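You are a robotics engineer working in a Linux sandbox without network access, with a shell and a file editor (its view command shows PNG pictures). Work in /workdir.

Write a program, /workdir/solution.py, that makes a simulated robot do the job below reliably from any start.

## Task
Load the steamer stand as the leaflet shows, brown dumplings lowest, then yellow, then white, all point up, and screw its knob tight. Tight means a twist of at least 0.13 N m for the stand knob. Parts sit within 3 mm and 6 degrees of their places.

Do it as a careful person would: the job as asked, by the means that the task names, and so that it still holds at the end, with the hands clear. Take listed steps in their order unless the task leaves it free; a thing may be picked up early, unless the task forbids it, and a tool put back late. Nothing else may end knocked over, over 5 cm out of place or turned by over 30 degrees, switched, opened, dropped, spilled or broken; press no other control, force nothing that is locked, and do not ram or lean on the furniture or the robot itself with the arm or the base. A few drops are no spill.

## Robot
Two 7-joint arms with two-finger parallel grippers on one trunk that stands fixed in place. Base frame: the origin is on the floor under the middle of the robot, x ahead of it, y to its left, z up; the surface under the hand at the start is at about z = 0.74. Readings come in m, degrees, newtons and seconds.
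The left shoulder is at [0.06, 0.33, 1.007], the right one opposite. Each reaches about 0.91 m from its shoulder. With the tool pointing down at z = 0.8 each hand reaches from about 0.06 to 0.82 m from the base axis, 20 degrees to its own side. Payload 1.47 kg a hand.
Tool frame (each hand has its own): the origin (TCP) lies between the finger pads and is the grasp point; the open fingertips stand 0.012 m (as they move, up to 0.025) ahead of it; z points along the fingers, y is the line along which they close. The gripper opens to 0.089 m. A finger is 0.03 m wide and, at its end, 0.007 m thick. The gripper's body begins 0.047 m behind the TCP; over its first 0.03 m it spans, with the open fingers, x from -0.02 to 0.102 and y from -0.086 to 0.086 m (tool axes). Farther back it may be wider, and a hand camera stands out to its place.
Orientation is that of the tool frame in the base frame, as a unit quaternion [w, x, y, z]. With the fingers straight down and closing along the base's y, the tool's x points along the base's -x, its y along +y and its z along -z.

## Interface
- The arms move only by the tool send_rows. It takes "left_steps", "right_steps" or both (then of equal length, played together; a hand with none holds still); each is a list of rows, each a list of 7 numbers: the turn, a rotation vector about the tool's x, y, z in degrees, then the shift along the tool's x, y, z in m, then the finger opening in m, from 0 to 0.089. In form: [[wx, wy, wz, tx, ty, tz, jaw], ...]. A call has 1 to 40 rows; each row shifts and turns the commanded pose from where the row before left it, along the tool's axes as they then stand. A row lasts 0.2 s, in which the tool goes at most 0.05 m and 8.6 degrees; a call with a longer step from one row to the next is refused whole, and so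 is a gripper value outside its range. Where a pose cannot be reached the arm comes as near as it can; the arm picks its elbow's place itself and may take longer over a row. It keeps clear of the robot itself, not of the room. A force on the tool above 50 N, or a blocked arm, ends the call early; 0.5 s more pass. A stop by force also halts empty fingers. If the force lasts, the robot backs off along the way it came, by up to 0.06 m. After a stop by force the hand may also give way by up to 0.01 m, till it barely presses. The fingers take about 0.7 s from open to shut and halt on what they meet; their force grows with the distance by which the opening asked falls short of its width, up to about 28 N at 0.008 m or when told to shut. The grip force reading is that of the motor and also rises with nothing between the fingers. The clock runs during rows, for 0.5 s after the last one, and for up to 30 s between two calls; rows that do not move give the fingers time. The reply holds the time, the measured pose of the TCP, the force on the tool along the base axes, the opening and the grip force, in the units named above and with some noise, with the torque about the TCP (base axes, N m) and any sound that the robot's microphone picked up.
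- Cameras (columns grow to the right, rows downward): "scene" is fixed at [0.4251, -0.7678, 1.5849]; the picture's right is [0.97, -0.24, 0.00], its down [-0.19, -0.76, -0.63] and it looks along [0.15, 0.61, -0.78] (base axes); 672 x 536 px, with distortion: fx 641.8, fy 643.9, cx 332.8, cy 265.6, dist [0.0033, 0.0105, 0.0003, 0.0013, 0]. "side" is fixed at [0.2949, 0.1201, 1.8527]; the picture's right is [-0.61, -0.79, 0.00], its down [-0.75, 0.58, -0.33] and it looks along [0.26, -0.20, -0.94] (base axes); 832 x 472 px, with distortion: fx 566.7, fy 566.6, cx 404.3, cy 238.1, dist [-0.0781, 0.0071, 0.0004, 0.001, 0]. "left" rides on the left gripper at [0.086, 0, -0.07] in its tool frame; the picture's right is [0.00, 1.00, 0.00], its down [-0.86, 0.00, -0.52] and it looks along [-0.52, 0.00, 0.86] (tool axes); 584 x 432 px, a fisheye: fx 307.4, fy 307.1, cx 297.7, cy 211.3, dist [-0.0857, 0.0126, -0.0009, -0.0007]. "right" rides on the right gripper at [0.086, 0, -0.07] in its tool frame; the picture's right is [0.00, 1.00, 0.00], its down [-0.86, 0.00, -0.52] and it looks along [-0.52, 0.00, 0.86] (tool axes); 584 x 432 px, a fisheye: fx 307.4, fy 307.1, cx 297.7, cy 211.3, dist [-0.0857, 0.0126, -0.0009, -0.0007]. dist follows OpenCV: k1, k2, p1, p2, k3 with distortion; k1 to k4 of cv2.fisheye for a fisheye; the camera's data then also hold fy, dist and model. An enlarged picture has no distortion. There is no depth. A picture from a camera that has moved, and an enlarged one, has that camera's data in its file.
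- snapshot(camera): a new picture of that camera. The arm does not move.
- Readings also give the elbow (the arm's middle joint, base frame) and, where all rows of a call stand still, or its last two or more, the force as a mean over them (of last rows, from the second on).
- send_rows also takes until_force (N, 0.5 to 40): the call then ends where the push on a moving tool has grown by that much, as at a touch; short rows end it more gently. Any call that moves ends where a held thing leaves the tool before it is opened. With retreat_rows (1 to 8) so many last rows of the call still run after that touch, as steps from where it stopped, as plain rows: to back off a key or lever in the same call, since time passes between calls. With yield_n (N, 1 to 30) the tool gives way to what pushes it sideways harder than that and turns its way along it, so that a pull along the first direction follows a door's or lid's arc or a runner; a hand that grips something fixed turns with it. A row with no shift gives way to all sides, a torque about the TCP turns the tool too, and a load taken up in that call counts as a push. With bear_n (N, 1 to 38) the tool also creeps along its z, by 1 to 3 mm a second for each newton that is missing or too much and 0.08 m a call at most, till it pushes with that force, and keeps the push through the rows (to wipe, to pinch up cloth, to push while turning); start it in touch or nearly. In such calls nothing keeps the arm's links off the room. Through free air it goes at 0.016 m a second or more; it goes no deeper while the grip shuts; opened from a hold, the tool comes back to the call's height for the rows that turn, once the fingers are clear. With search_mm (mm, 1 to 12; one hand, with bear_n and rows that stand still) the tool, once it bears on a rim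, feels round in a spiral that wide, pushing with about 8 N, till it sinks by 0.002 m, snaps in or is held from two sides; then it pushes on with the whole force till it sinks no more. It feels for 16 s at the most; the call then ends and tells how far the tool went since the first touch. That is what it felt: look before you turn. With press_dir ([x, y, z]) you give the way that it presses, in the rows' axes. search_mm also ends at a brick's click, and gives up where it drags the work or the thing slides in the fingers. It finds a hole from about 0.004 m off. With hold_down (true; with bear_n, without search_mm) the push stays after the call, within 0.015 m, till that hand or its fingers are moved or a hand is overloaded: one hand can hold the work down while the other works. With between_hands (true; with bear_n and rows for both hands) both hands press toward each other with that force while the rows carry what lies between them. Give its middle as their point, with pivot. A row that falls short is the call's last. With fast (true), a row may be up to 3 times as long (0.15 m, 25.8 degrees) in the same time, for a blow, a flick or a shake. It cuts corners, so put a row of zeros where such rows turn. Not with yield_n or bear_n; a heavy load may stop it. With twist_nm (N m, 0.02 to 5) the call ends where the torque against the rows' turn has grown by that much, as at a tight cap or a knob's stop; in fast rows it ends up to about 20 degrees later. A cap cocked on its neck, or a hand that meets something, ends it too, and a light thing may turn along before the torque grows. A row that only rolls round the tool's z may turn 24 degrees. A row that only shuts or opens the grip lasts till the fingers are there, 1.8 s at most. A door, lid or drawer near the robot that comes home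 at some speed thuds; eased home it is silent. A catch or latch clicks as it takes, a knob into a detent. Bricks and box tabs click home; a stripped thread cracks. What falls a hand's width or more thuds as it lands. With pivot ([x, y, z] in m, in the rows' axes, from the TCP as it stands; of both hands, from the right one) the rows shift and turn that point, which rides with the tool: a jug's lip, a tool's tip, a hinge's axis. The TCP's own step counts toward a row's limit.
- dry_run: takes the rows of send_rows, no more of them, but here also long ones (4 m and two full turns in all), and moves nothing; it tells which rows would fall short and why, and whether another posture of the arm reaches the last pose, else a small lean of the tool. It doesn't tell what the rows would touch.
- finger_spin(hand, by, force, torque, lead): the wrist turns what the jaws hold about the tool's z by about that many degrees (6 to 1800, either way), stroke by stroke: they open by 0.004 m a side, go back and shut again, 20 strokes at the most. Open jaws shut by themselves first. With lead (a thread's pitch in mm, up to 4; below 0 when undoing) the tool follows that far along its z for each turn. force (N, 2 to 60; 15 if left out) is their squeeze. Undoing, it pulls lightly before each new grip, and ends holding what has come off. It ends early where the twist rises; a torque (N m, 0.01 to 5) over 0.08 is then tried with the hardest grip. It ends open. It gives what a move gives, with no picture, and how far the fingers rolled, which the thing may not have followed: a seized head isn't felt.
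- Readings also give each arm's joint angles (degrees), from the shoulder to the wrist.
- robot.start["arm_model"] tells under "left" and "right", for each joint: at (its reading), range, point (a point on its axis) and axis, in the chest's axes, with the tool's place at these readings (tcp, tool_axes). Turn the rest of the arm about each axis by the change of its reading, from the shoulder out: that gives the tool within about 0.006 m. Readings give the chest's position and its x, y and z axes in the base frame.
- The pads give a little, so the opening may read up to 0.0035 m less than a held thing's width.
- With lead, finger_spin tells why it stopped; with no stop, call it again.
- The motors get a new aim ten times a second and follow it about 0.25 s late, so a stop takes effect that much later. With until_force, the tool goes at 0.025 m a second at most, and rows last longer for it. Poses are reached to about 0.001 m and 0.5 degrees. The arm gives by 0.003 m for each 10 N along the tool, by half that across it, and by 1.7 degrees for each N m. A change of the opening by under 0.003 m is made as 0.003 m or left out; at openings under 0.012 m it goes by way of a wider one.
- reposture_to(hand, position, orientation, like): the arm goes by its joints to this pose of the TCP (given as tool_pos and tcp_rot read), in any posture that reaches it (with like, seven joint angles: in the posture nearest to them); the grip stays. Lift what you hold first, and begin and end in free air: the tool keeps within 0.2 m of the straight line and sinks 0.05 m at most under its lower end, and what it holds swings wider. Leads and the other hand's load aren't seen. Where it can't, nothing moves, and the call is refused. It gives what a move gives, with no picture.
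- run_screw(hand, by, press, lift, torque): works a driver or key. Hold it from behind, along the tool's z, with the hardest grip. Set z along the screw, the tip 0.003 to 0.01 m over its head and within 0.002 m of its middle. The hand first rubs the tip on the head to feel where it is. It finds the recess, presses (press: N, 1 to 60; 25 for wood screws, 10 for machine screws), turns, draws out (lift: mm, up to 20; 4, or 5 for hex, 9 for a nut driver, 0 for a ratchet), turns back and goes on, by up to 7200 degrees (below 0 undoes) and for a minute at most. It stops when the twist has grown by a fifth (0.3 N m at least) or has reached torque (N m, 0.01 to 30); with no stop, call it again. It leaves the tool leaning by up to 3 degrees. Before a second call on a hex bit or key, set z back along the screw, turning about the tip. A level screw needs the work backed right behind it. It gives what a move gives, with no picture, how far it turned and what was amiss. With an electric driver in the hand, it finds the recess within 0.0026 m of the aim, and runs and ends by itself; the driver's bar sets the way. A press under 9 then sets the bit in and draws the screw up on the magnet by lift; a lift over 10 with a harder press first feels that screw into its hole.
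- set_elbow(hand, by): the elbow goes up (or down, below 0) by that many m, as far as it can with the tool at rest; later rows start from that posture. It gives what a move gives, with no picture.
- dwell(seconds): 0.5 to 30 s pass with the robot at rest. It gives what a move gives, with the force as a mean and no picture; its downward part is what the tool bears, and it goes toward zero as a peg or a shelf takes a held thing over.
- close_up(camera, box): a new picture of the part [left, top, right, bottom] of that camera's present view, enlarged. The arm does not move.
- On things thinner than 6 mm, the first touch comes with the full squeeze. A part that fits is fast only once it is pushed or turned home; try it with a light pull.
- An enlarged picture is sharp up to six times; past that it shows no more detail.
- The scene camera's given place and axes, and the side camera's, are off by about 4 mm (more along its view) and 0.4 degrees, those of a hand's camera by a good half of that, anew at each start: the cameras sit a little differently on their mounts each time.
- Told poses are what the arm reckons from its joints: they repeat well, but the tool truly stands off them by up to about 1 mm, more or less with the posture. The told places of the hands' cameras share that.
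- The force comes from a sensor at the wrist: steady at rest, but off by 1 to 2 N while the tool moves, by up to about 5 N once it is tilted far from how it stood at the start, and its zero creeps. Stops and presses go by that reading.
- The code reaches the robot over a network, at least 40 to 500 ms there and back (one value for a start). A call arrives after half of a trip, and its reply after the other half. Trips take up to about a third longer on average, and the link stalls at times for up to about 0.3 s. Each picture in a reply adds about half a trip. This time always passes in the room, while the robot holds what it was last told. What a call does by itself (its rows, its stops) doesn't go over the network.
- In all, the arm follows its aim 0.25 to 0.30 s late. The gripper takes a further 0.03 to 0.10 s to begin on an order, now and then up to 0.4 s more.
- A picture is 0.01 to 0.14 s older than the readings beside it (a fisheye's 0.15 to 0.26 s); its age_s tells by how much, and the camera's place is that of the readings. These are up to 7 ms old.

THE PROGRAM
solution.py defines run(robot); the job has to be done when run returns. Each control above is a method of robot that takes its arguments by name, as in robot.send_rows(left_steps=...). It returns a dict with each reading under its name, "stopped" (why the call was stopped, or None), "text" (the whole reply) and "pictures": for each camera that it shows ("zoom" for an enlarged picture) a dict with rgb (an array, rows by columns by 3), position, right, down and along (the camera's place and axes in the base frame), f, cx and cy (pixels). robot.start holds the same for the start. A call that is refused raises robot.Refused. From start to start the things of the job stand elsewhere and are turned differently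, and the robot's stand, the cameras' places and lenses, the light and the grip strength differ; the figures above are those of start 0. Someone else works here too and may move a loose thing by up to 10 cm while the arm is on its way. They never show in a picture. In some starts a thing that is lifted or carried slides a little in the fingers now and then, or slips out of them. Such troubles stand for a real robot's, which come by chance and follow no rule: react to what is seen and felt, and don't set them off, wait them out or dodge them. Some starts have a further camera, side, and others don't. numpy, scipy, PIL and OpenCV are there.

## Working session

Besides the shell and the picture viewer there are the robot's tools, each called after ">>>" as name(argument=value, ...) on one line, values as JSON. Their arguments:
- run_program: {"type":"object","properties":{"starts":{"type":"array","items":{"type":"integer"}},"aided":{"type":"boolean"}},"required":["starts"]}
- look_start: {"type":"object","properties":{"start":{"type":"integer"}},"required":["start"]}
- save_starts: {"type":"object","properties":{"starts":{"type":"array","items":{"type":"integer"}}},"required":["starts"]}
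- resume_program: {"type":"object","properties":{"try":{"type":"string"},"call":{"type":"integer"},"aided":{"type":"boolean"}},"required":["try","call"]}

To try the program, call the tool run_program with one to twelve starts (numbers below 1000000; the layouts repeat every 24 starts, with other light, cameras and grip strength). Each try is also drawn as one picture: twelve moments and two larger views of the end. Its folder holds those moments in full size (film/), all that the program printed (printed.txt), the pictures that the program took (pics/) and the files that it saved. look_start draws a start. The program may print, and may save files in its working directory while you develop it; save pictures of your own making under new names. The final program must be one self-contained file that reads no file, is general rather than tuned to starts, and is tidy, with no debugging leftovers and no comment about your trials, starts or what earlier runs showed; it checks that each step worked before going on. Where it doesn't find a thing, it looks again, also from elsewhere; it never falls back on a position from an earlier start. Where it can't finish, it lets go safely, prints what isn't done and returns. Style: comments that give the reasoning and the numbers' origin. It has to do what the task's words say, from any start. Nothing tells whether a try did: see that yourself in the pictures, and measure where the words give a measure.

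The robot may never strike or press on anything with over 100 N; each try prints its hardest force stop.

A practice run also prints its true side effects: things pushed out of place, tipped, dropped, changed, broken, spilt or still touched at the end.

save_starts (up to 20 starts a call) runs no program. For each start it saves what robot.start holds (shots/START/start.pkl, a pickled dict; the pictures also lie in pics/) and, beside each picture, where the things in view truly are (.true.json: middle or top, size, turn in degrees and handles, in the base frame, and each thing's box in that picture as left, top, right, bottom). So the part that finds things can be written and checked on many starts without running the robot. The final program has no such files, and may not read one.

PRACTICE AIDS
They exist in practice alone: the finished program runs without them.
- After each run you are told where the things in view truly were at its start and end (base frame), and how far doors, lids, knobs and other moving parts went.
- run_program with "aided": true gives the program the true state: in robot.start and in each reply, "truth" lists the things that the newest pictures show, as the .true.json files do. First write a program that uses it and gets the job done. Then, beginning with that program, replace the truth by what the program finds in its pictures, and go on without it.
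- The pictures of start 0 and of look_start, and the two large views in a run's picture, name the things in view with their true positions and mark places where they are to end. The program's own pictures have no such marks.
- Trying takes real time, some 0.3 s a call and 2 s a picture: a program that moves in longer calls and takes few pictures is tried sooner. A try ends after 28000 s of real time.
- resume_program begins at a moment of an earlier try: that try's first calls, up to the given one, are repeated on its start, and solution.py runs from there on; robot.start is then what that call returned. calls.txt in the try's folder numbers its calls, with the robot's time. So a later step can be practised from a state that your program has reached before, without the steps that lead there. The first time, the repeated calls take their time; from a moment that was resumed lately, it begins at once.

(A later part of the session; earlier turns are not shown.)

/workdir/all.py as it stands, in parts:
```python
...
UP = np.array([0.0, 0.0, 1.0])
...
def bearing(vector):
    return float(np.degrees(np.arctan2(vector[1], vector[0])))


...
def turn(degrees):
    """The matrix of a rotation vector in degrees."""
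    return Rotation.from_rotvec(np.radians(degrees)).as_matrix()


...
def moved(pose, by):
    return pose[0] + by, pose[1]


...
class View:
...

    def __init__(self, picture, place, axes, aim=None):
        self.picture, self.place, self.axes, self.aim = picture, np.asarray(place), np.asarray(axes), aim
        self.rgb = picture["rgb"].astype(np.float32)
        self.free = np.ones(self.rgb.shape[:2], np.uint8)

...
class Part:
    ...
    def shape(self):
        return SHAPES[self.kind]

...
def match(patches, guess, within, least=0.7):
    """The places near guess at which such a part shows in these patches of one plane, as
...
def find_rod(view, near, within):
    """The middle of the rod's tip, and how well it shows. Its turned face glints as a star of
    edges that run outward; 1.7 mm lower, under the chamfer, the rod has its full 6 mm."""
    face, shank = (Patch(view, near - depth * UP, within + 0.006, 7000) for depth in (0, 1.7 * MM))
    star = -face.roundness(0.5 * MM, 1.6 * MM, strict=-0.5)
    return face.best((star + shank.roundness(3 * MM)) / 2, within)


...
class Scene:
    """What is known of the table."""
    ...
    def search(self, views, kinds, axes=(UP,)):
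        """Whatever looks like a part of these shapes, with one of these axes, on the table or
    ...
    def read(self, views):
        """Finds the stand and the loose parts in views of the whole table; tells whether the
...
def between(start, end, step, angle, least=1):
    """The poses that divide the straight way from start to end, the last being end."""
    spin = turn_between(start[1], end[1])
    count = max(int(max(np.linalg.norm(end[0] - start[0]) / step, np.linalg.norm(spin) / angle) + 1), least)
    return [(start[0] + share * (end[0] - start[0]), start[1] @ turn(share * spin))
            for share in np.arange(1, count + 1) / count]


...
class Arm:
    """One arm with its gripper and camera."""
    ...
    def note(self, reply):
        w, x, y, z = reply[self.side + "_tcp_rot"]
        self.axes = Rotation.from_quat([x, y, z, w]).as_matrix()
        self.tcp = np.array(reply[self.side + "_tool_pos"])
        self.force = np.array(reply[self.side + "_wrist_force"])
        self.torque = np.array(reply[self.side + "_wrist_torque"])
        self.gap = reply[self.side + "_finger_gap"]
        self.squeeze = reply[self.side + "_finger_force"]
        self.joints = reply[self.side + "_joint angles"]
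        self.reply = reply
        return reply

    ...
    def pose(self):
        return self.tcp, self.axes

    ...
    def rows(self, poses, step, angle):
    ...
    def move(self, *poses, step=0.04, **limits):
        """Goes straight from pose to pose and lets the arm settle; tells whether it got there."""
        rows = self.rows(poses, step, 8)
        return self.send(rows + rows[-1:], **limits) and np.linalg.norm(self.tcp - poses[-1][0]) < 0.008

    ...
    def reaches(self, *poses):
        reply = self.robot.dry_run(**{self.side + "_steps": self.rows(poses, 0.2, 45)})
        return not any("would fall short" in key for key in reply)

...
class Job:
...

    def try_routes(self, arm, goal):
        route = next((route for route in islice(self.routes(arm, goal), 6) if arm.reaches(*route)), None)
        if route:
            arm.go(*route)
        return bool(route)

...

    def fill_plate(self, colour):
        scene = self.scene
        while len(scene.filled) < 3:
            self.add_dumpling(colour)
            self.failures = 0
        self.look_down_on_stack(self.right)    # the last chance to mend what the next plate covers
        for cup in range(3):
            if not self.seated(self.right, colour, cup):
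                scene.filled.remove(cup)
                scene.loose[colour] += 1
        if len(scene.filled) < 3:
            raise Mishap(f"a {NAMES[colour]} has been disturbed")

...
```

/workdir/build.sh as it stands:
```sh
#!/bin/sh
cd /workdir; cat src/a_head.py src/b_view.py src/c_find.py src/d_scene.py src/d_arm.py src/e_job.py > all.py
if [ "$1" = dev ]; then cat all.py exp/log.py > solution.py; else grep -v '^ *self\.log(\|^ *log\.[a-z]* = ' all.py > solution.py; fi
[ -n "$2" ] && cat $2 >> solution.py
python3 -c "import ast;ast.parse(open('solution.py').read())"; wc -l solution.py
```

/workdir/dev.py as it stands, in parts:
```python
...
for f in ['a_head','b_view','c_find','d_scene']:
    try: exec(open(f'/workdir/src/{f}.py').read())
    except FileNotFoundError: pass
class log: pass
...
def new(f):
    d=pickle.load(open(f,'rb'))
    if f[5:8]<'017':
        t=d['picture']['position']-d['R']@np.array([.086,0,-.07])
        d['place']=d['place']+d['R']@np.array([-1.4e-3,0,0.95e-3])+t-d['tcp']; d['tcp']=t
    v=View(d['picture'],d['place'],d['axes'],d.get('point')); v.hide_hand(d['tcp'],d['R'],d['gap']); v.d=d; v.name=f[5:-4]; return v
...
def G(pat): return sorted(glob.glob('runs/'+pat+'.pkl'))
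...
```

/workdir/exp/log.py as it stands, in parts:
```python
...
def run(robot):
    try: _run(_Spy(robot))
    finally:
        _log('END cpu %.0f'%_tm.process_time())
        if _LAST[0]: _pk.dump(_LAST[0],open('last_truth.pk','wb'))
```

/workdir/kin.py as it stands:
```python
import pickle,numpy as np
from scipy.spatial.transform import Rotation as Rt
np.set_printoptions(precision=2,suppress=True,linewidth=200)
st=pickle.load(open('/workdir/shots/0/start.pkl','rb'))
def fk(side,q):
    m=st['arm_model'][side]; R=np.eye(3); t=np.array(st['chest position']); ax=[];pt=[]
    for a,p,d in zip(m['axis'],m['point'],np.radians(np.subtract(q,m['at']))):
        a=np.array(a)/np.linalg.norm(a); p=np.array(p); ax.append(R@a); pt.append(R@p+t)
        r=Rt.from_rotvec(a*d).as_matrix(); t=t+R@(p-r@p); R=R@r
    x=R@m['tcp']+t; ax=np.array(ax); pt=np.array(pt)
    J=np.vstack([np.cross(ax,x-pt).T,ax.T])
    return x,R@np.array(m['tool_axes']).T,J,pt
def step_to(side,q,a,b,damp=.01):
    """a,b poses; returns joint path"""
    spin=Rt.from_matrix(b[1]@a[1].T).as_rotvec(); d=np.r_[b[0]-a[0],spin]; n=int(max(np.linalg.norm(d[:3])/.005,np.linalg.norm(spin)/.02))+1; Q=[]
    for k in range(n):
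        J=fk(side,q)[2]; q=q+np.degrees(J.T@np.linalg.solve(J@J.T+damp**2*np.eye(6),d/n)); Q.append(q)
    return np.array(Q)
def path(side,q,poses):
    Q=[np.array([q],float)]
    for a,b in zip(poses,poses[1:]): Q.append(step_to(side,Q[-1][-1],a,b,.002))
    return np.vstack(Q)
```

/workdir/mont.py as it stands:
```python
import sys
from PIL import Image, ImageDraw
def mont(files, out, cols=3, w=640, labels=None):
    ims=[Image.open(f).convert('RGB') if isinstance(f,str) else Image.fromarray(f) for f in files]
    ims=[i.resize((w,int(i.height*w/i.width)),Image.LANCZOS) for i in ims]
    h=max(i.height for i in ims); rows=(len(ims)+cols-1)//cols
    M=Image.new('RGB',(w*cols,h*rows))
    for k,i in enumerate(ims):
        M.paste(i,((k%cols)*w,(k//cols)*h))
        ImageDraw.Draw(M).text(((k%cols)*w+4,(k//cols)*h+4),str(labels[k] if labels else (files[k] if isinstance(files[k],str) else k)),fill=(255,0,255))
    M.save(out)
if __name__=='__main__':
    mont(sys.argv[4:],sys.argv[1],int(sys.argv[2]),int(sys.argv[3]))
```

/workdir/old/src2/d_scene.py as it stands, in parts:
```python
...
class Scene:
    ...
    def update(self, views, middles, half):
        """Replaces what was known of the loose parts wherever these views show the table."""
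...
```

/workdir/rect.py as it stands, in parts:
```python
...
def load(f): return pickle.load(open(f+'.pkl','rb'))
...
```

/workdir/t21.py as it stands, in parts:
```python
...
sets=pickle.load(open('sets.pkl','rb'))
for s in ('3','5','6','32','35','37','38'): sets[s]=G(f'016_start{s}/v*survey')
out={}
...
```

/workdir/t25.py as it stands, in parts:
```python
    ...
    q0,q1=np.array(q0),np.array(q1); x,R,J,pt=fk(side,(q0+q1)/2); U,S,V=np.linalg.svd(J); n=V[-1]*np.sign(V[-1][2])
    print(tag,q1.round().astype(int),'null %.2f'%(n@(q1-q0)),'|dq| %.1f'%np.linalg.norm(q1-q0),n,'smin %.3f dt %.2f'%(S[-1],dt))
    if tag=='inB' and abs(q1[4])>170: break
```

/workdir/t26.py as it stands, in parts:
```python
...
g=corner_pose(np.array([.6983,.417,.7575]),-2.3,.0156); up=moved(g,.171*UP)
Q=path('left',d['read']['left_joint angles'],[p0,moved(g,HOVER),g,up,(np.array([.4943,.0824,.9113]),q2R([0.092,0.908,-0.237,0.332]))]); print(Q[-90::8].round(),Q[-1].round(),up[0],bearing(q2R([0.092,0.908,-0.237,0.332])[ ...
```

```bash
cd /workdir && awk '/^def run\(robot\):/{c++; buf=""} {buf=buf"\n"$0} END{print buf}' runs/022_start26/solution.py | sed -n 3,12p | cut -c1-700; cat runs/025_start26/log.txt | grep -v STOPPED | cut -c1-300 | head -24
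```

```text
    tr=robot.start['truth']; robot=_Spy(robot); job=Job(robot); a=job.right
    for arm in job.arms:
        arm.move((at_height(arm.tcp, max(arm.tcp[2], 1.05)), arm.axes)); arm.reposture(*job.parked(arm))
    def row(j,dz=0): return [0,0,0,0,0,dz,j]
    def mode(k):
        return [(.044,[row(.027)]),(.044,[row(.029)]),(.044,[row(.028,1e-4),row(.028,-1e-4),row(.028)]),(.036,[row(.028)]),(.055,[row(.028)]),
                (.044,[row(.04,1e-4),row(.036,-1e-4),row(.032,1e-4),row(.028,-1e-4),row(.028)]),(.044,[row(.028)]*4),(.0325,[row(.028)]),(.044,[row(.030)])][k]
    for g0 in (.089,.08,.07,.06,.05):
        r=[]
        for n in range(3):
(44, 29, 0, 45) 29.7/2.2/1.1 28.8/2.3/1.3 29.7/2.3/1.2 29.3/2.7/1.4 29.7/1.3/1.2 28.8/2.8/1.3 29.7/1.6/1.6 29.3/2.7/1.1 29.7/2.3/1.2 29.3/2.9/1.2 29.7/1.3/1.2 28.8/2.6/1.4 29.3/2.2/1.1 38.5/0.1/1.7 29.3/3.2/1.2 29.7/1.9/1.4 carry [np.True_, np.True_] 29.7/1.1/0.0 [-1.0, 0.0, 1.0] tilt 0
(32.3, 29, 0, 45) 29.3/2.0/1.5 29.3/2.5/1.1 28.8/2.1/1.5 29.3/2.4/0.9 29.3/1.9/1.5 30.4/4.1/1.7 29.7/1.9/0.9 29.3/2.4/1.0 29.3/2.8/0.9 29.3/2.3/1.0 29.9/2.8/1.6 29.7/2.2/0.9 29.3/2.2/1.5 29.7/1.3/1.5 29.3/3.7/0.9 29.3/2.6/0.9 carry [np.True_, np.True_] 29.3/2.7/0.0 [0.0, 0.0, -1.0] tilt 0
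(33, 29.5, 0, 45) 26.4/19.0/1.0 29.7/0.1/1.0 29.9/0.5/1.5 29.7/1.4/1.0 29.7/1.2/1.5 29.9/1.0/1.0 29.7/1.0/1.6 29.7/1.0/1.5 29.9/0.9/1.5 29.7/1.4/1.5 29.7/1.4/1.5 29.9/0.6/1.5 29.3/1.0/1.5 29.7/0.7/1.0 29.9/0.4/1.5 29.7/1.7/0.9 carry [np.True_, np.True_] 29.7/0.9/0.0 [-1.0, -1.0, 0.0] tilt 0
(33, 30, 0, 45) 30.4/0.0/1.7 29.9/1.0/1.5 30.4/0.7/1.5 30.4/0.7/1.5 30.8/0.7/1.0 29.9/0.5/1.5 30.4/0.8/1.0 30.8/1.0/1.5 29.9/0.5/1.0 30.4/0.9/1.5 30.4/0.5/1.5 29.9/1.0/1.5 30.4/0.8/1.5 30.4/1.1/1.5 29.9/1.4/1.5 29.9/1.0/1.5 carry [np.True_, np.True_] 29.9/0.8/0.0 [-0.0, 0.0, 1.0] tilt 0
(34, 30.5, 0, 45) 30.4/0.3/1.5 30.8/0.2/1.1 30.8/0.3/1.7 30.8/0.3/1.5 30.4/1.1/1.0 30.4/0.7/1.5 30.8/0.5/1.5 30.8/0.8/1.0 30.8/0.0/1.5 30.4/0.4/1.5 30.4/0.8/1.5 30.8/0.5/1.0 30.8/0.8/0.9 30.8/0.0/1.5 30.4/0.5/0.9 30.4/0.3/0.9 carry [np.True_, np.True_] 30.4/0.7/0.0 [0.0, 0.0, 1.0] tilt 0
(44, 27, 1, 45) 28.4/3.7/1.2 28.4/3.2/1.2 28.4/3.8/1.1 27.3/8.4/1.2 28.4/3.1/1.1 27.9/2.8/1.3 28.4/3.0/1.2 27.9/2.9/1.2 28.4/3.0/1.2 27.9/3.1/1.2 28.4/3.3/1.2 28.4/3.0/1.2 27.5/3.7/1.1 27.5/4.5/1.2 27.3/5.9/1.2 27.3/2.0/1.2 carry [np.True_, np.True_] 27.3/1.2/0.0 [-1.0, -1.0, 0.0] tilt 0
(44, 27, 1, 0) 27.9/2.2/1.9 27.3/2.3/1.2 27.5/2.0/1.2 27.3/2.5/1.4 27.9/2.1/1.2 27.3/2.8/1.3 27.9/1.8/1.1 27.3/2.2/1.4 27.9/1.5/1.2 27.3/2.6/1.2 27.9/1.7/1.2 27.3/2.3/1.2 27.9/1.4/1.2 26.4/14.1/1.1 27.9/1.6/1.2 27.5/1.5/1.3 carry [np.True_, np.True_] 27.5/1.6/0.0 [0.0, -1.0, -1.0] tilt 0
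(32.5, 29, 1, 45) 28.4/12.4/1.1 29.7/1.9/1.5 29.3/2.4/1.5 29.3/3.5/0.9 30.4/4.8/1.5 29.7/1.8/1.6 29.3/2.1/1.4 29.3/3.3/1.5 30.4/4.6/1.5 29.7/2.5/1.5 29.3/3.2/0.9 29.7/2.9/0.9 29.3/2.6/1.5 29.9/2.3/1.7 29.7/2.4/1.0 29.7/3.8/0.9 carry [np.True_, np.True_] 29.3/2.2/0.0 [-1.0, -0.0, 0.0] tilt 0
(0, 29.5, 0, 45) 29.7/1.0/0.0 fz1.0 29.9/0.7/0.0 fz0.6 29.9/0.1/0.0 fz0.5 29.7/0.2/0.0 fz1.1 29.7/1.0/0.0 fz0.1 carry [np.True_, np.True_] 29.9/0.5/0.0 [1.0, 0.0, 1.0] tilt 1
```

```bash
cd /workdir && grep -v 'survey\|near ' runs/034_start30/log.txt | awk '$1>=297 && $1<=640' | cut -c1-190 | head -70; grep -B3 'right hand did not get through (out' runs/034_start2[89]/log.txt | cut -c1-250
```

```text
297 493s v57 SLID plate [-3.0, -1.0, 1.0] tilt 3 at [0.6833 0.3925 0.8082] 0.0161 28.2
297 493s v57 MISHAP the left hand did not get through (out of reach)
322 528s v61 MISHAP the right hand did not get through (out of reach)
361 570s v71 fetch <plate [0.6978 0.4158 0.7440] s1.00 tilt0.0 cup119.2> 0.4207 left -12.4 45
370 603s v72 examine <plate [0.6985 0.4157 0.7443] s1.00 tilt0.3 cup-1.0> | truth steamer plate [2.5, -0.3, 0.3] tilt 0
373 609s v72 lowered [-0.0005 0.0002 0.0000] [0.3000 -0.3000 -0.9000]
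374 610s v72 gripped [-0.0005 0.0001 -0.0002] 0.0156 27.6
380 618s v73 load 0.0156 27.4 <plate [0.5456 0.1209 0.9133] s1.00 tilt0.1 cup-23.1> <plate [0.5457 0.1221 0.9134] s0.75 tilt0.5 cup-143.0> | truth steamer plate [1.8, -0.8, 0.4] tilt 0
381 618s v74 rod [-0.0004 0.0004 0.1590] 0.5459
383 622s v74 over [0.0001 -0.0009 -0.0076] [-0.0137 -0.1204 -0.1653]
384 623s v74 seat 0.0548 [-0.3000 -0.8000 -1.1000] 0.0156
388 627s v75 load 0.0156 28.1 <plate [0.5454 0.1224 0.9147] s1.00 tilt0.2 cup-143.2> <plate [0.5459 0.1226 0.9157] s0.67 tilt3.7 cup-142.1> | truth steamer plate [1.5, -0.8, 0.7] tilt 3
389 627s v76 rod [-0.0000 -0.0005 0.1590] 0.5423
391 631s v76 over [-0.0000 -0.0003 -0.0077] [0.2302 0.0396 -0.0859]
392 633s v76 seat 0.0552 [-0.8000 -0.3000 -1.2000] 0.0156
393 634s v76 MISHAP the plate did not go down the rod
395 639s v76 SLID plate [-1.0, 1.0, 0.0] tilt 8 at [0.6896 0.4173 0.8303] 0.0156 27.9
436 688s v86 fetch <plate [0.6963 0.4159 0.7440] s1.00 tilt0.0 cup1.9> 0.4403 left 27.7 45
445 722s v87 examine <plate [0.6973 0.4162 0.7443] s1.00 tilt0.1 cup1.6> | truth steamer plate [2.3, 0.1, 0.3] tilt 0
448 728s v87 lowered [-0.0004 -0.0008 -0.0003] [0.8000 -0.1000 -0.9000]
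449 729s v87 gripped [-0.0004 -0.0005 -0.0003] 0.0161 27.6
455 737s v88 load 0.0161 28.3 <plate [0.5278 0.0706 0.9142] s1.00 tilt0.1 cup-23.5> <plate [0.5272 0.0710 0.9151] s0.67 tilt1.6 cup-143.4> | truth steamer plate [1.4, -0.2, 1.1] tilt 0
456 737s v89 rod [-0.0002 0.0004 0.1590] 0.4349
458 742s v89 over [-0.0002 -0.0002 -0.0086] [0.5038 0.2269 -0.0817]
459 743s v89 seat 0.0564 [0.1000 -0.2000 -1.7000] 0.0161
463 747s v90 load 0.0161 27.8 <plate [0.5300 0.0706 0.9149] s1.00 tilt0.3 cup-143.2> <plate [0.5307 0.0710 0.9156] s0.67 tilt3.1 cup-142.5> | truth steamer plate [2.3, -1.0, 0.5] tilt 2
464 747s v91 rod [-0.0002 -0.0002 0.1590] 0.5021
466 751s v91 over [-0.0002 -0.0002 -0.0080] [0.0664 -0.2263 -0.2230]
467 752s v91 seat 0.0562 [0.3000 0.1000 -1.5000] 0.0161
468 754s v91 MISHAP the plate did not go down the rod
511 810s v101 fetch <plate [0.6964 0.4154 0.7440] s1.00 tilt0.0 cup122.7> 0.3776 left 17.6 45
520 837s v102 examine <plate [0.6970 0.4155 0.7444] s1.00 tilt0.3 cup2.4> | truth steamer plate [2.0, -0.4, 0.4] tilt 0
523 842s v102 lowered [0.0004 0.0004 0.0005] [0.3000 -0.3000 -0.5000]
524 844s v102 gripped [0.0004 0.0004 0.0006] 0.0156 28.0
530 851s v103 load 0.0156 27.8 <plate [0.5303 0.0870 0.9141] s1.00 tilt0.2 cup-23.1> <plate [0.5301 0.0874 0.9143] s0.83 tilt0.5 cup-23.0> | truth steamer plate [2.0, -0.6, 0.3] tilt 0
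531 851s v104 rod [-0.0002 0.0000 0.1590] 0.5381
533 855s v104 over [0.0003 -0.0010 -0.0072] [0.1461 0.0775 -0.1053]
534 857s v104 seat 0.0564 [0.4000 -0.2000 -0.7000] 0.0156
538 861s v105 load 0.0156 27.2 <plate [0.5308 0.0863 0.9144] s1.00 tilt0.2 cup-23.1> <plate [0.5323 0.0870 0.9151] s0.83 tilt1.5 cup-143.3> | truth steamer plate [1.5, -0.1, 0.1] tilt 2
539 861s v106 rod [0.0002 0.0001 0.1590] 0.5515
541 865s v106 over [0.0002 -0.0002 -0.0080] [0.1352 0.0138 0.1972]
542 866s v106 seat 0.0559 [0.0000 -0.4000 -0.9000] 0.0156
543 868s v106 MISHAP the plate did not go down the rod
545 872s v106 SLID plate [-1.0, 1.0, 1.0] tilt 6 at [0.6900 0.4144 0.8324] 0.0156 27.3
586 922s v116 fetch <plate [0.6957 0.4151 0.7440] s1.00 tilt0.0 cup122.0> 0.9825 left 17.6 45
595 954s v117 examine <plate [0.6967 0.4150 0.7442] s1.00 tilt0.3 cup1.8> | truth steamer plate [2.6, -0.0, 0.2] tilt 0
598 959s v117 lowered [0.0010 -0.0002 0.0000] [0.6000 -0.5000 -0.4000]
599 960s v117 gripped [0.0010 -0.0002 0.0001] 0.0156 28.0
605 968s v118 load 0.0156 28.1 <plate [0.5327 0.0835 0.9138] s1.00 tilt0.4 cup-22.8> <plate [0.5325 0.0835 0.9137] s0.83 tilt0.8 cup-142.6> | truth steamer plate [2.3, -0.6, 0.7] tilt 0
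606 968s v119 rod [-0.0002 0.0006 0.1590] 0.6672
608 972s v119 over [0.0007 -0.0004 -0.0081] [-0.3284 -0.0466 0.1119]
609 974s v119 seat 0.0549 [0.1000 -0.5000 -1.0000] 0.0156
613 978s v120 load 0.0156 27.9 <plate [0.5305 0.0857 0.9158] s1.00 tilt0.1 cup-142.8> <plate [0.5315 0.0860 0.9166] s0.83 tilt2.9 cup-142.9> | truth steamer plate [2.1, -1.1, 0.6] tilt 3
614 978s v121 rod [0.0004 -0.0006 0.1590] 0.5581
616 982s v121 over [-0.0001 0.0002 -0.0069] [-0.1720 0.0055 -0.1247]
617 986s v121 seat -0.0003 [-0.2000 -0.6000 -0.4000] 0.0156
618 986s v122 turned 0.1924 <plate [0.6148 0.0749 0.8427] s0.75 tilt2.3 cup-143.3> | truth steamer plate [2.2, -1.0, 0.7] tilt 2
620 988s v122 fetch <white [0.5497 -0.1513 0.7440] s0.70 tilt0.0> 0.0000 right 20.0 45
629 1005s v123 examine <white [0.5500 -0.1506 0.7440] s0.83 tilt0.7> | truth white dumpling [0.2, -0.6, 0.7] tilt 0
632 1010s v123 lowered [0.0005 -0.0002 0.0006] [0.6000 -1.1000 -1.1000]
633 1012s v123 gripped [0.0004 -0.0001 0.0007] 0.0295 2.1
634 1013s v123 cup 3.9 80.0 43.4
637 1018s v124 load 0.0295 2.7 <white [0.6686 0.0138 0.8876] s1.00 tilt0.3> <white [0.6676 0.0145 0.8876] s0.37 tilt0.4> | truth white dumpling [-0.3, -1.6, -0.7] tilt 1
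638 1018s v125 stack [0.6126 0.0749 0.7400] -143.4
640 1024s v125 down [0.0006 0.0001 -0.0005] 0.0295 2.2
runs/034_start28/log.txt-232 380s v50 STOPPED stopped in row 1 (left hand): the force on the tool passed its limit at 62 N (the readings  are from after the stop); the commanded pose is now the measured one
runs/034_start28/log.txt-232 380s v50 SLID plate [-1.0, -0.0, 0.0] tilt 9 at [0.4883 0.2627 0.8830] 0.0159 28.2
runs/034_start28/log.txt-232 380s v50 MISHAP the left hand did not get through (stopped in row 1 (left hand): the force on the tool pas
runs/034_start28/log.txt:257 416s v54 MISHAP the right hand did not get through (out of reach)
--
runs/034_start29/log.txt-406 631s v79 SLID plate [1.0, 0.0, 0.0] tilt 10 at [0.6618 0.4230 0.8050] 0.0157 27.7
runs/034_start29/log.txt-406 631s v79 MISHAP the left hand did not get through (out of reach)
runs/034_start29/log.txt-408 633s v79 SLID plate [1.0, -0.0, 1.0] tilt 13 at [0.6710 0.4365 0.8310] 0.0157 27.7
runs/034_start29/log.txt:431 665s v83 MISHAP the right hand did not get through (out of reach)
```

```bash
cd /workdir && cat > t27.py <<'E'
from dev import *
import re
for run in sorted(glob.glob('runs/03[34]_*')):
    out=[]
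    L=open(run+'/log.txt').read().split('\n')
    for i,l in enumerate(L):
        m=re.match(r'\d+ \d+s v(\d+) rod ',l)
        if not m: continue
        n=int(m[1]); v=new(f'{run}/v{n:03d}_thread.pkl'); st=[t for t in v.d['truth'] if 'stand' in t['name']]
        ld=[x for x in L[i-3:i] if ' load ' in x][-1]; e=re.search(r'truth [a-z ]*\[([^\]]*)\]',ld)
        if not e or not st: continue
        e=np.array(eval(e[1])); top,sc=find_rod(v,v.aim,.008); r=(top-st[0]['centre'])[:2]*1e3
        seat=[x for x in L[i:i+4] if ' seat ' in x]; early=float(seat[0].split()[4]) if seat else np.nan
        az=bearing(v.d['R'][:,1])+90; d=(complex(*r)-complex(*e[:2]))*np.exp(-1j*np.radians(az))
        out.append('%s%s(%.1f,%.1f|z%.1f)%s'%(v.d['side'][0],v.d['load']['kind'][0],d.real,d.imag,e[2],'X' if early>.012 else ''))
    print(run[5:],' '.join(out))
print(st[0])
E
python3 t27.py
```

```text
033_start24 lp(-0.9,-0.1|z0.4) rs(0.0,0.4|z0.1) lp(-0.6,0.2|z0.5) rs(-0.4,0.4|z-0.1) lp(-0.7,-0.0|z-1.0) lp(-0.8,-0.1|z-0.9) rs(0.4,0.6|z1.1) rk(-5.0,-3.6|z67.9)
033_start25 lp(0.1,0.4|z-0.0) rs(-0.3,0.1|z0.2) lp(-0.8,-0.3|z-0.3)
033_start27 lp(-0.0,-0.7|z-1.2) rs(0.6,-0.3|z0.7) lp(-1.1,0.7|z-1.9) rs(-0.3,0.7|z-0.5) lp(-1.5,0.4|z-1.4) rs(-0.0,0.5|z-0.5) rk(-4.2,-2.2|z67.5) rk(-2.9,0.6|z68.5)
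033_start28 lp(-0.1,-0.5|z0.5) rs(0.0,0.2|z0.4) lp(1.2,0.0|z1.0) rs(0.4,0.3|z0.4) lp(1.0,0.4|z1.1) rs(-0.1,0.0|z0.4) rk(-1.2,4.7|z69.7)
034_start25 lp(-0.1,0.7|z0.2) rs(0.4,0.0|z0.4) lp(-1.0,0.4|z-0.5) rs(-0.1,0.2|z-0.0) lp(-1.2,0.1|z-0.0) rs(-0.3,1.2|z0.4) rk(-5.0,1.1|z69.6)
034_start28 lp(-0.6,-0.4|z0.9) rs(-0.6,-0.3|z-0.1) lp(0.6,-0.1|z0.1)
034_start29 lp(-0.3,-0.5|z-0.9) rs(0.7,0.1|z0.4) lp(-0.2,0.5|z-0.3) rs(-0.9,0.3|z-0.4) lp(-0.3,-0.2|z0.9) rs(-0.3,1.2|z0.3) rk(-4.7,2.5|z68.8) rk(-4.1,-1.8|z68.8)
034_start30 lp(0.2,0.3|z0.2) rs(-0.7,-0.1|z0.0) lp(0.4,-0.4|z-0.1) rs(-1.7,0.3|z-0.4) lp(0.1,0.2|z0.4)X lp(0.5,-0.0|z0.7)X lp(0.7,-0.4|z1.1)X lp(-0.3,0.3|z0.5)X lp(0.2,-0.3|z0.3)X lp(1.0,-0.6|z0.1)X lp(-0.1,0.2|z0.7)X lp(0.5,0.2|z0.6) rs(-0.5,0.0|z0.1) rk(-9.0,1.7|z69.4)
{'name': 'steamer stand', 'centre': [0.613, 0.076, 0.819], 'size': [0.12, 0.12, 0.159], 'yaw': -173.0, 'tilt': 0, 'foot_top_z': [0.74, 0.899]}
```

```bash
cd /workdir && cat > exp/k2.py <<'E'

def run(robot):
    a=Arm(robot,'left'); d=_pk.load(open('/workdir/runs/034_start30/v074_thread.pkl','rb')) if False else None
    def T(r): return [(t['name'][-5:],t['centre'],t['tilt']) for t in r['truth'] if 'stand' in t['name'] or ('plate' in t['name'] and t['centre'][2]>.85)]
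    r=robot.snapshot(camera='left'); print(a.tcp,a.joints,T(r)); a.jaw=0
    robot.close_up(camera='left',box=[262,180,332,250])
    for k in range(8):
        ok=a.move(moved(a.pose,-.002*UP),step=.002,until_force=8); r=robot.snapshot(camera='left'); print(ok,a.tcp,a.force,a.torque,T(r)[-1])
        if not ok: break
    robot.close_up(camera='left',box=[262,180,332,250])
E
./build.sh dev exp/k2.py
```

```text
1495 solution.py
```

>>> resume_program(try="034_start30", call=383, aided=true)

```text
start 30: the program ran to its end; ended at 636 s after 19 calls; force stops 2, the hardest at 86 N; side effects: st plate1 is still touched; picture: runs/037_start30/film.png
truly, at the start (base frame, m): steamer stand middle [0.608, 0.077, 0.819], turned -173.0 degrees; steamer plate middle [0.556, 0.341, 0.755], turned -91.0 degrees; brown dumpling middle [0.55, -0.08, 0.759], turned 90.0 degrees; brown dumpling middle [0.635, -0.15, 0.759], turned 130.0 degrees; brown dumpling middle [0.724, -0.103, 0.759], turned -126.0 degrees; spacer sleeve middle [0.53, -0.303, 0.755], turned 90.0 degrees; steamer plate middle [0.696, 0.417, 0.755], turned -91.0 degrees; yellow dumpling middle [0.635, -0.08, 0.759], turned 99.0 degrees; yellow dumpling middle [0.874, -0.179, 0.755], turned -111.0 degrees; yellow dumpling middle [0.55, -0.22, 0.759], turned 179.0 degrees; spacer sleeve middle [0.596, -0.303, 0.755], turned 90.0 degrees; steamer plate middle [0.692, 0.257, 0.755], turned -91.0 degrees; white dumpling middle [0.818, -0.085, 0.755], turned -8.0 degrees; white dumpling middle [0.55, -0.15, 0.759], turned 148.0 degrees; white dumpling middle [0.635, -0.22, 0.759], turned -172.0 degrees; spacer sleeve middle [0.662, -0.303, 0.755], turned 90.0 degrees
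truly, at the end (base frame, m): steamer stand middle [0.611, 0.076, 0.819], turned -173.0 degrees; steamer plate middle [0.611, 0.075, 0.765], turned -114.0 degrees; brown dumpling middle [0.581, 0.051, 0.772], turned 119.0 degrees; brown dumpling middle [0.644, 0.059, 0.772], turned -12.0 degrees; spacer sleeve middle [0.53, -0.303, 0.755], turned 90.0 degrees; steamer plate middle [0.612, 0.075, 0.903], turned -112.0 degrees; yellow dumpling middle [0.607, 0.113, 0.816], turned 53.0 degrees; yellow dumpling middle [0.579, 0.052, 0.816], turned -85.0 degrees; yellow dumpling middle [0.646, 0.061, 0.816], turned -91.0 degrees; spacer sleeve middle [0.612, 0.076, 0.831], turned 124.0 degrees; steamer plate middle [0.611, 0.076, 0.809], turned -113.0 degrees; white dumpling middle [0.818, -0.085, 0.755], turned -8.0 degrees; white dumpling middle [0.55, -0.15, 0.759], turned 148.0 degrees; white dumpling middle [0.635, -0.22, 0.759], turned -172.0 degrees; stand knob middle [0.721, -0.17, 0.758], turned 93.0 degrees; blue tray middle [0.624, 0.339, 0.746], turned -91.0 degrees
[0.6082 0.0773 0.9493] [-20.0, 13.0, 46.5, 130.6, 12.7, -3.9, -25.8] [('stand', [0.611, 0.076, 0.819], 0), ('plate', [0.613, 0.075, 0.919], 0), (' knob', [0.721, -0.17, 0.758], 0)]
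True [0.6083 0.0776 0.9476] [-0.3 -0.9 -1.4] [ 0.04 -0.09  0.16] (' knob', [0.721, -0.17, 0.758], 0)
True [0.6081 0.0775 0.9452] [ 0.  -0.3 -1.6] [-0.02 -0.08  0.09] (' knob', [0.721, -0.17, 0.758], 0)
True [0.6083 0.0776 0.944 ] [-0.1 -0.7 -1.6] [ 0.02 -0.1   0.13] (' knob', [0.721, -0.17, 0.758], 0)
True [0.6083 0.0774 0.9413] [-0.4 -0.4 -1.2] [ 0.01 -0.1   0.12] (' knob', [0.721, -0.17, 0.758], 0)
True [0.6082 0.0775 0.9397] [-1.4 -0.6  0.1] [ 0.04 -0.04  0.14] (' knob', [0.721, -0.17, 0.758], 0)
True [0.608  0.0775 0.9395] [-2.1 -0.2  2.9] [ 0.06 -0.01  0.14] (' knob', [0.721, -0.17, 0.758], 0)
True [0.6078 0.0776 0.9393] [-2.7  0.3  4.5] [0.06 0.01 0.14] (' knob', [0.721, -0.17, 0.758], 0)
True [0.6078 0.0779 0.934 ] [-0.1 -0.6 -1.5] [ 0.03 -0.08  0.13] (' knob', [0.721, -0.17, 0.758], 0)
```

```bash
cd /workdir; ls runs/037_start30/pics/*zoom*.png && python3 mont.py o4.png 2 500 runs/037_start30/pics/*zoom*.png && echo ok
```

```text
runs/037_start30/pics/431_zoom.png
runs/037_start30/pics/449_zoom.png
ok
```

View /workdir/o4.png

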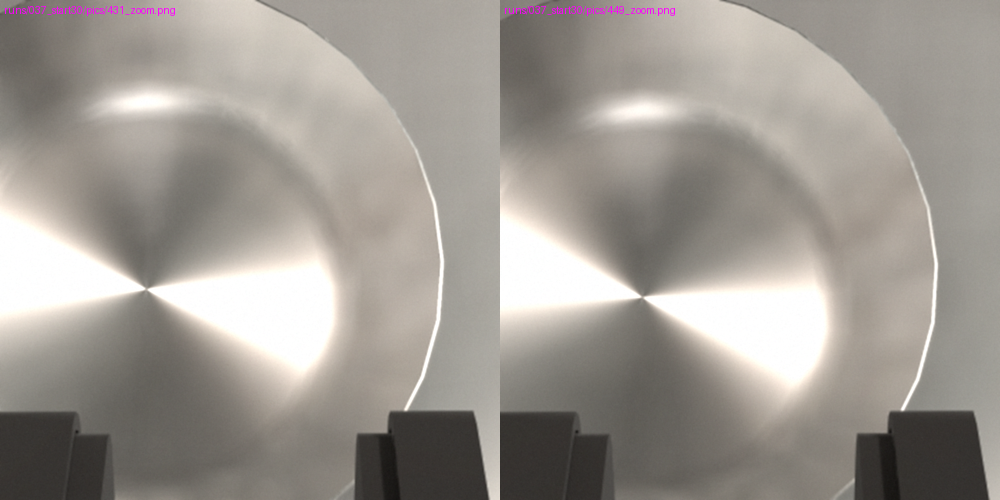

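```bash
cd /workdir && head -20 t21.py | cut -c1-200; cat > mkscenes.py <<'E'
from dev import *
out={}
for r in ['034_start25','034_start28','034_start29','034_start30','033_start24','033_start27','027_start26']+['016_start%d'%s for s in (32,33,35,37,38)]:
    try:
        fs=(G(r+'/v*survey') or G(r+'/v*'))[:10]; V=[new(f) for f in fs]; S=Scene(V); ok=S.read(V)
        d=dict(vars(S)); d['seen']=[dict(vars(p)) for p in S.parts]; out[r]=d; print(r,ok,len(S.parts),S.stand,flush=True)
    except Exception as e: print(r,'ERR',repr(e))
pickle.dump(out,open('scenes.pk','wb'))
E
time python3 mkscenes.py
```

```text
from dev import *
import time
sets=pickle.load(open('sets.pkl','rb'))
for s in ('3','5','6','32','35','37','38'): sets[s]=G(f'016_start{s}/v*survey')
out={}
for name,F in sets.items():
    V=[new(f) for f in F]; t0=time.time(); S=Scene(V); mids=[v.d['point'] for v in V]; S.find_stand(V,mids,.24)
    T={}
    for v in V:
        for t in v.d['truth']: T[t['name'],tuple(np.round(t['centre'],2))]=t
    found=[]
    for x,y in product(np.arange(S.bounds[0][0]+.03,S.bounds[1][0],.06),np.arange(S.bounds[0][1]+.03,S.bounds[1][1],.06)):
        place=np.array([x,y,0]); place[2]=S.floor(place)
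        vs=[v for v in V if v.sample(ring_of(place,0,.04),v.free).mean()>.3 and not S.hidden(v,place)]
        vs=sorted(vs,key=lambda v:apart(v.place,place))[:4]
        if not vs: continue
        P=[Patch(v,place+.013*UP,.06,1400) for v in vs]
        for kind in ('white','sleeve','knob'):
            for p in match(P,resting(kind,place),.031,1.4):
                if p.score>.08: found.append((p.kind,p.foot,p.score,colours_of(vs,p),len(vs)))
034_start25 True 16 [0.628  0.0489 0.74  ]
034_start28 True 16 [0.6112 0.1273 0.74  ]
034_start29 True 16 [0.5938 0.1072 0.74  ]
034_start30 True 16 [0.6101 0.0764 0.74  ]
033_start24 True 16 [ 0.644  -0.0666  0.74  ]
033_start27 True 16 [ 0.5509 -0.0224  0.74  ]
027_start26 True 16 [0.6621 0.0693 0.74  ]
016_start32 True 16 [0.6482 0.0244 0.74  ]
016_start33 True 16 [0.5277 0.0885 0.74  ]
016_start35 True 16 [0.6808 0.0683 0.74  ]
016_start37 True 16 [0.6091 0.0092 0.74  ]
016_start38 True 16 [ 0.6602 -0.0497  0.74  ]
real	4m3.554s
user	4m1.504s
sys	0m2.410s
```

```bash
cd /workdir && python3 - <<'E'
import pickle
print({str(pickle.load(open(f'shots/{s}/start.pkl','rb'))['chest axes'])+str(pickle.load(open(f'shots/{s}/start.pkl','rb'))['chest position']) for s in range(16)})
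E
cat > harness.py <<'E'
import sys,pickle,time
import kin
src=''.join(open(f'/workdir/src/{f}.py').read() for f in 'a_head b_view c_find d_scene d_arm e_job'.split()); exec(src)
class log: pass
np.set_printoptions(precision=2,suppress=True,linewidth=200)
class Fake:
    class Refused(Exception): pass
    def __init__(s,n):
        s.start=dict(pickle.load(open(f'shots/{n%16}/start.pkl','rb'))); s.q={h:np.array(s.start[h+'_joint angles']) for h in('left','right')}
        s.pose={h:kin.fk(h,s.q[h])[:2] for h in s.q}; s.gap={h:.089 for h in s.q}; s.start.update(s.reply()); s.rec=[]; s.rep=[]; s.strokes=0; s.calls=0; s.Q=[]
    def reply(s,stopped=None):
        r=dict(stopped=stopped)
        for h in s.q:
            x,y,z,w=Rotation.from_matrix(s.pose[h][1]).as_quat()
            r.update({h+'_tool_pos':s.pose[h][0],h+'_tcp_rot':[w,x,y,z],h+'_wrist_force':[0,0,0],h+'_wrist_torque':[0,0,0],h+'_finger_gap':s.gap[h],h+'_finger_force':2,h+'_joint angles':list(s.q[h])})
        return r
    def ik(s,h,q,pose,n=3):
        for _ in range(n):
            x,R,J,pt=kin.fk(h,q); e=np.r_[pose[0]-x,Rotation.from_matrix(pose[1]@R.T).as_rotvec()]
            if np.linalg.norm(e)<2e-4: break
            d=J.T@np.linalg.solve(J@J.T+1e-5*np.eye(6),e); q=q+np.degrees(d*min(1,.25/np.linalg.norm(d)))
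        return q,np.linalg.norm(e),J,pt
    def play(s,h,rows):
        q,p,out=s.q[h],s.pose[h],[]
        for r in rows:
            g=(p[0]+p[1]@r[3:6],p[1]@turn(r[:3]))
            for m in between(p,g,.012,3):
                q,e,J,pt=s.ik(h,q,m,6); out.append([*q,e,np.linalg.svd(J)[1][-1],pt[3][2]])
            p=g
        return q,p,np.array(out)
    def dry_run(s,**k):
        (key,rows),=k.items(); o=s.play(key[:-6],rows)[2]
        return {'would fall short':1} if o[:,7].max()>.003 or abs(o[:,:7]).max()>200 else {}
    def send_rows(s,until_force=None,twist_nm=None,**k):
        (key,rows),=k.items(); h=key[:-6]; q0=s.q[h]; s.q[h],s.pose[h],o=s.play(h,rows); s.calls+=1
        f=sys._getframe(1); names=[]
        while f: names.append(f.f_code.co_name); f=f.f_back
        tag='>'.join(n for n in names[::-1] if n not in('<module>','run','attempt','send','move','go','one','try_routes','<genexpr>','fill_plate','worker','_bootstrap','mapstar','__init__','_launch','_Popen','start','Pool','_repopulate_pool','_repopulate_pool_static'))
        s.rec.append((tag,h,abs(o[:,[0,2,4]]).max(),abs(o[:,6]).max(),o[:,8].min(),o[-1,8],np.linalg.norm(np.diff(np.vstack([q0,o[:,:7]]),axis=0),axis=1).sum(),o[:,9].min(),o[:,7].max(),q0,s.q[h]))
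        a=s.job.left if h=='left' else s.job.right
        s.gap[h]=max(rows[-1][6],s.width)
        if twist_nm: s.strokes+=1
        return s.reply('twist' if s.strokes>=3 and twist_nm else None)
    def reposture_to(s,hand,position,orientation,like):
        w,x,y,z=orientation; pose=(np.array(position),Rotation.from_quat([x,y,z,w]).as_matrix()); q0=s.q[hand]
        s.q[hand],e,_,_=s.ik(hand,np.array(like,float),pose,60); assert e<.003,(pose,like)
        if np.linalg.norm(pose[0]-s.pose[hand][0])<.01: s.rep.append((np.linalg.norm(s.q[hand]-q0),np.linalg.norm(kin.fk(hand,(q0+s.q[hand])/2)[0]-pose[0])))
        else: s.rep.append((-1,0))
        s.pose[hand]=pose; s.calls+=1; return s.reply()
SC=pickle.load(open('scenes.pk','rb'))
def find_near(view,part,within): return replace(part,score=1)
def find_rod(view,near,within): return near,1
Arm.look=lambda *a:None
def _cal(s,p): s.mount=0; return True
Arm.calibrate=_cal
Job.see_stack=lambda *a:None; Job.last_twist=lambda *a:True
Job.log=lambda s,*a:s.robot.bad.append(str(a[1])) if a[0]=='MISHAP' else None
_mv=Arm.move
def mv(s,*poses,**k):
    if s.load and k.get('until_force')==8 and s.tcp[2]-poses[0][0][2]>.009 and sys._getframe(1).f_code.co_name=='thread': poses=(moved(poses[0],.009*UP),)
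    return _mv(s,*poses,**k)
Arm.move=mv
_pick=Job.pick
def pick(s,arm,part,pose): s.robot.width=part.shape.width; _pick(s,arm,part,pose)
Job.pick=pick
def one(name):
    n=int(name.split('start')[1]); R=Fake(n); R.width=0; R.bad=[]; job=R.job=Job(R); d=dict(SC[name]); d['seen']=[Part(**p) for p in d['seen']]
    S=Scene.__new__(Scene); vars(S).update(d); S.loose=dict(S.loose)
    def fake_scene(views): return S
    fake_scene.read=S.read=lambda v:True
    globals()['Scene_']=fake_scene
    job.survey=(lambda sv:lambda:(setattr(job,'scene',S),sv()))(job.survey)
    t0=time.process_time()
    import io,contextlib
    with contextlib.redirect_stdout(io.StringIO()): job.run()
    return name,R.rec,R.rep,R.bad,time.process_time()-t0,R.calls
if __name__=='__main__':
    from multiprocessing import Pool
    res=Pool(2).map(one,list(SC)[:int(sys.argv[1])],1); pickle.dump(res,open('harness.pk','wb'))
    for name,rec,rep,bad,t,calls in res:
        X=np.array([r[2:9] for r in rec]); th=[r[6] for r in rec if r[0].endswith('thread')]; P=np.array([r for r in rep if r[0]>=0]+[(0,0)]); w=X[:,0].argmax()
        print(name[9:],'max j %.0f (%s) n>130: %d'%(X[w,0],rec[w][1][0]+rec[w][0][-32:],(X[:,0]>130).sum()),'smin %.3f'%X[:,2].min(),'thread dq %.0f'%max(th),'elbow %.2f'%X[:,5].min(),'far rep %d, near %d dev %.0fmm'%(len(rep)-len(P)+1,len(P)-1,P[:,1].max()*1e3),'calls',calls,'cpu %.0f'%t,bad[:3])
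E
time python3 harness.py 12
```

```text
{'[[1.0, 0.0004, 0.0], [-0.0004, 1.0, 0.0], [0.0, 0.0, 1.0]][-0.0001, -0.0001, 1.007]', '[[1.0, 0.0004, 0.0], [-0.0004, 1.0, 0.0], [0.0, 0.0, 1.0]][-0.0002, -0.0001, 1.0069]', '[[1.0, 0.0004, 0.0], [-0.0004, 1.0, 0.0], [0.0, 0.0, 1.0]][0.0001, 0.0001, 1.0071]', '[[1.0, 0.0004, 0.0], [-0.0004, 1.0, 0.0], [0.0, 0.0, 1.0]][-0.0, -0.0001, 1.0069]', '[[1.0, 0.0004, 0.0], [-0.0004, 1.0, 0.0], [0.0, 0.0, 1.0]][0.0, 0.0, 1.0069]', '[[1.0, 0.0004, 0.0], [-0.0004, 1.0, 0.0], [0.0, 0.0, 1.0]][0.0, -0.0, 1.0069]', '[[1.0, 0.0004, 0.0], [-0.0004, 1.0, 0.0], [0.0, 0.0, 1.0]][-0.0001, 0.0001, 1.0071]', '[[1.0, 0.0004, 0.0], [-0.0004, 1.0, 0.0], [0.0, 0.0, 1.0]][-0.0001, -0.0, 1.007]', '[[1.0, 0.0004, 0.0], [-0.0004, 1.0, 0.0], [0.0, 0.0, 1.0]][0.0003, -0.0, 1.007]', '[[1.0, 0.0004, 0.0], [-0.0004, 1.0, 0.0], [0.0, 0.0, 1.0]][0.0001, -0.0, 1.007]', '[[1.0, 0.0004, 0.0], [-0.0004, 1.0, 0.0], [0.0, 0.0, 1.0]][0.0001, 0.0, 1.0069]', '[[1.0, 0.0004, 0.0], [-0.0004, 1.0, 0.0], [0.0, 0.0, 1.0]][0.0, -0.0001, 1.0071]', '[[1.0, 0.0004, 0.0], [-0.0004, 1.0, 0.0], [0.0, 0.0, 1.0]][0.0, 0.0002, 1.007]', '[[1.0, 0.0004, 0.0], [-0.0004, 1.0, 0.0], [0.0, 0.0, 1.0]][-0.0002, -0.0002, 1.0071]', '[[1.0, 0.0, 0.0], [0.0, 1.0, 0.0], [0.0, 0.0, 1.0]][0.0001, -0.0001, 1.0071]', '[[1.0, 0.0, 0.0], [0.0, 1.0, 0.0], [0.0, 0.0, 1.0]][0.0, -0.0, 1.007]'}Traceback (most recent call last):
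  File "/workdir/harness.py", line 82, in <module>
    print(name[9:],'max j %.0f (%s) n>130: %d'%(X[w,0],rec[w][1][0]+rec[w][0][-32:],(X[:,0]>130).sum()),'smin %.3f'%X[:,2].min(),'thread dq %.0f'%max(th),'elbow %.2f'%X[:,5].min(),'far rep %d, near %d dev %.0fmm'%(len(rep)-len(P)+1,len(P)-1,P[:,1].max()*1e3),'calls',calls,'cpu %.0f'%t,bad[:3])
                                                                                                                                                  ~~~^^^^
ValueError: max() iterable argument is empty

real	1m49.483s
user	3m23.945s
sys	0m7.946s
```

```bash
cd /workdir && python3 - <<'E'
import pickle,collections
res=pickle.load(open('harness.pk','rb'))
print(collections.Counter(r[0] for r in res[0][1]).most_common(4),res[0][3])
s=open('harness.py').read()
s=s.replace("for n in names[::-1] if n not in(","for n in names[:names.index('one')][::-1] if n not in(").replace("max(th)","max(th+[0])")
open('harness.py','w').write(s)
E
```

```text
[('add_dumpling>mv', 36), ('add_dumpling>fetch>pick>pick>mv', 18), ('<lambda>>survey>travel>mv', 10), ('add_plate>thread>mv', 9)] []
```

```bash
cd /workdir && sed -i "s/if n not in('<module>',/if n not in('mv','<module>',/" harness.py && time python3 harness.py 12
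```

```text
25 max j 198 (radd_plate>fetch>ready>use>park) n>130: 23 smin 0.002 thread dq 171 elbow 1.00 far rep 18, near 14 dev 226mm calls 277 cpu 18 []
28 max j 392 (ldd_dumpling>fetch>ready>use>park) n>130: 25 smin 0.004 thread dq 220 elbow 1.01 far rep 19, near 17 dev 235mm calls 282 cpu 13 []
29 max j 210 (ladd_plate>thread) n>130: 22 smin 0.004 thread dq 225 elbow 1.01 far rep 18, near 14 dev 237mm calls 277 cpu 16 []
30 max j 193 (ldd_dumpling>fetch>ready>use>park) n>130: 15 smin 0.006 thread dq 167 elbow 1.00 far rep 16, near 14 dev 241mm calls 273 cpu 14 []
24 max j 203 (ladd_plate>thread) n>130: 17 smin 0.005 thread dq 58 elbow 1.02 far rep 17, near 12 dev 239mm calls 272 cpu 14 []
27 max j 220 (radd_dumpling) n>130: 12 smin 0.002 thread dq 91 elbow 1.02 far rep 23, near 14 dev 240mm calls 286 cpu 18 []
26 max j 196 (radd_plate>fetch>ready>use>park) n>130: 21 smin 0.010 thread dq 77 elbow 1.00 far rep 18, near 14 dev 240mm calls 277 cpu 14 []
32 max j 211 (ladd_plate>thread) n>130: 14 smin 0.006 thread dq 61 elbow 1.02 far rep 19, near 17 dev 241mm calls 282 cpu 17 []
33 max j 303 (ladd_plate>thread) n>130: 35 smin 0.007 thread dq 103 elbow 1.01 far rep 21, near 13 dev 231mm calls 280 cpu 20 []
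35 max j 199 (ladd_plate>thread) n>130: 14 smin 0.005 thread dq 45 elbow 0.99 far rep 15, near 13 dev 240mm calls 270 cpu 13 []
37 max j 197 (radd_dumpling) n>130: 36 smin 0.005 thread dq 103 elbow 1.03 far rep 19, near 15 dev 258mm calls 280 cpu 17 []
38 max j 194 (ladd_plate>thread) n>130: 25 smin 0.005 thread dq 50 elbow 1.04 far rep 16, near 15 dev 226mm calls 274 cpu 16 []
real	1m36.686s
user	3m3.254s
sys	0m6.957s
```

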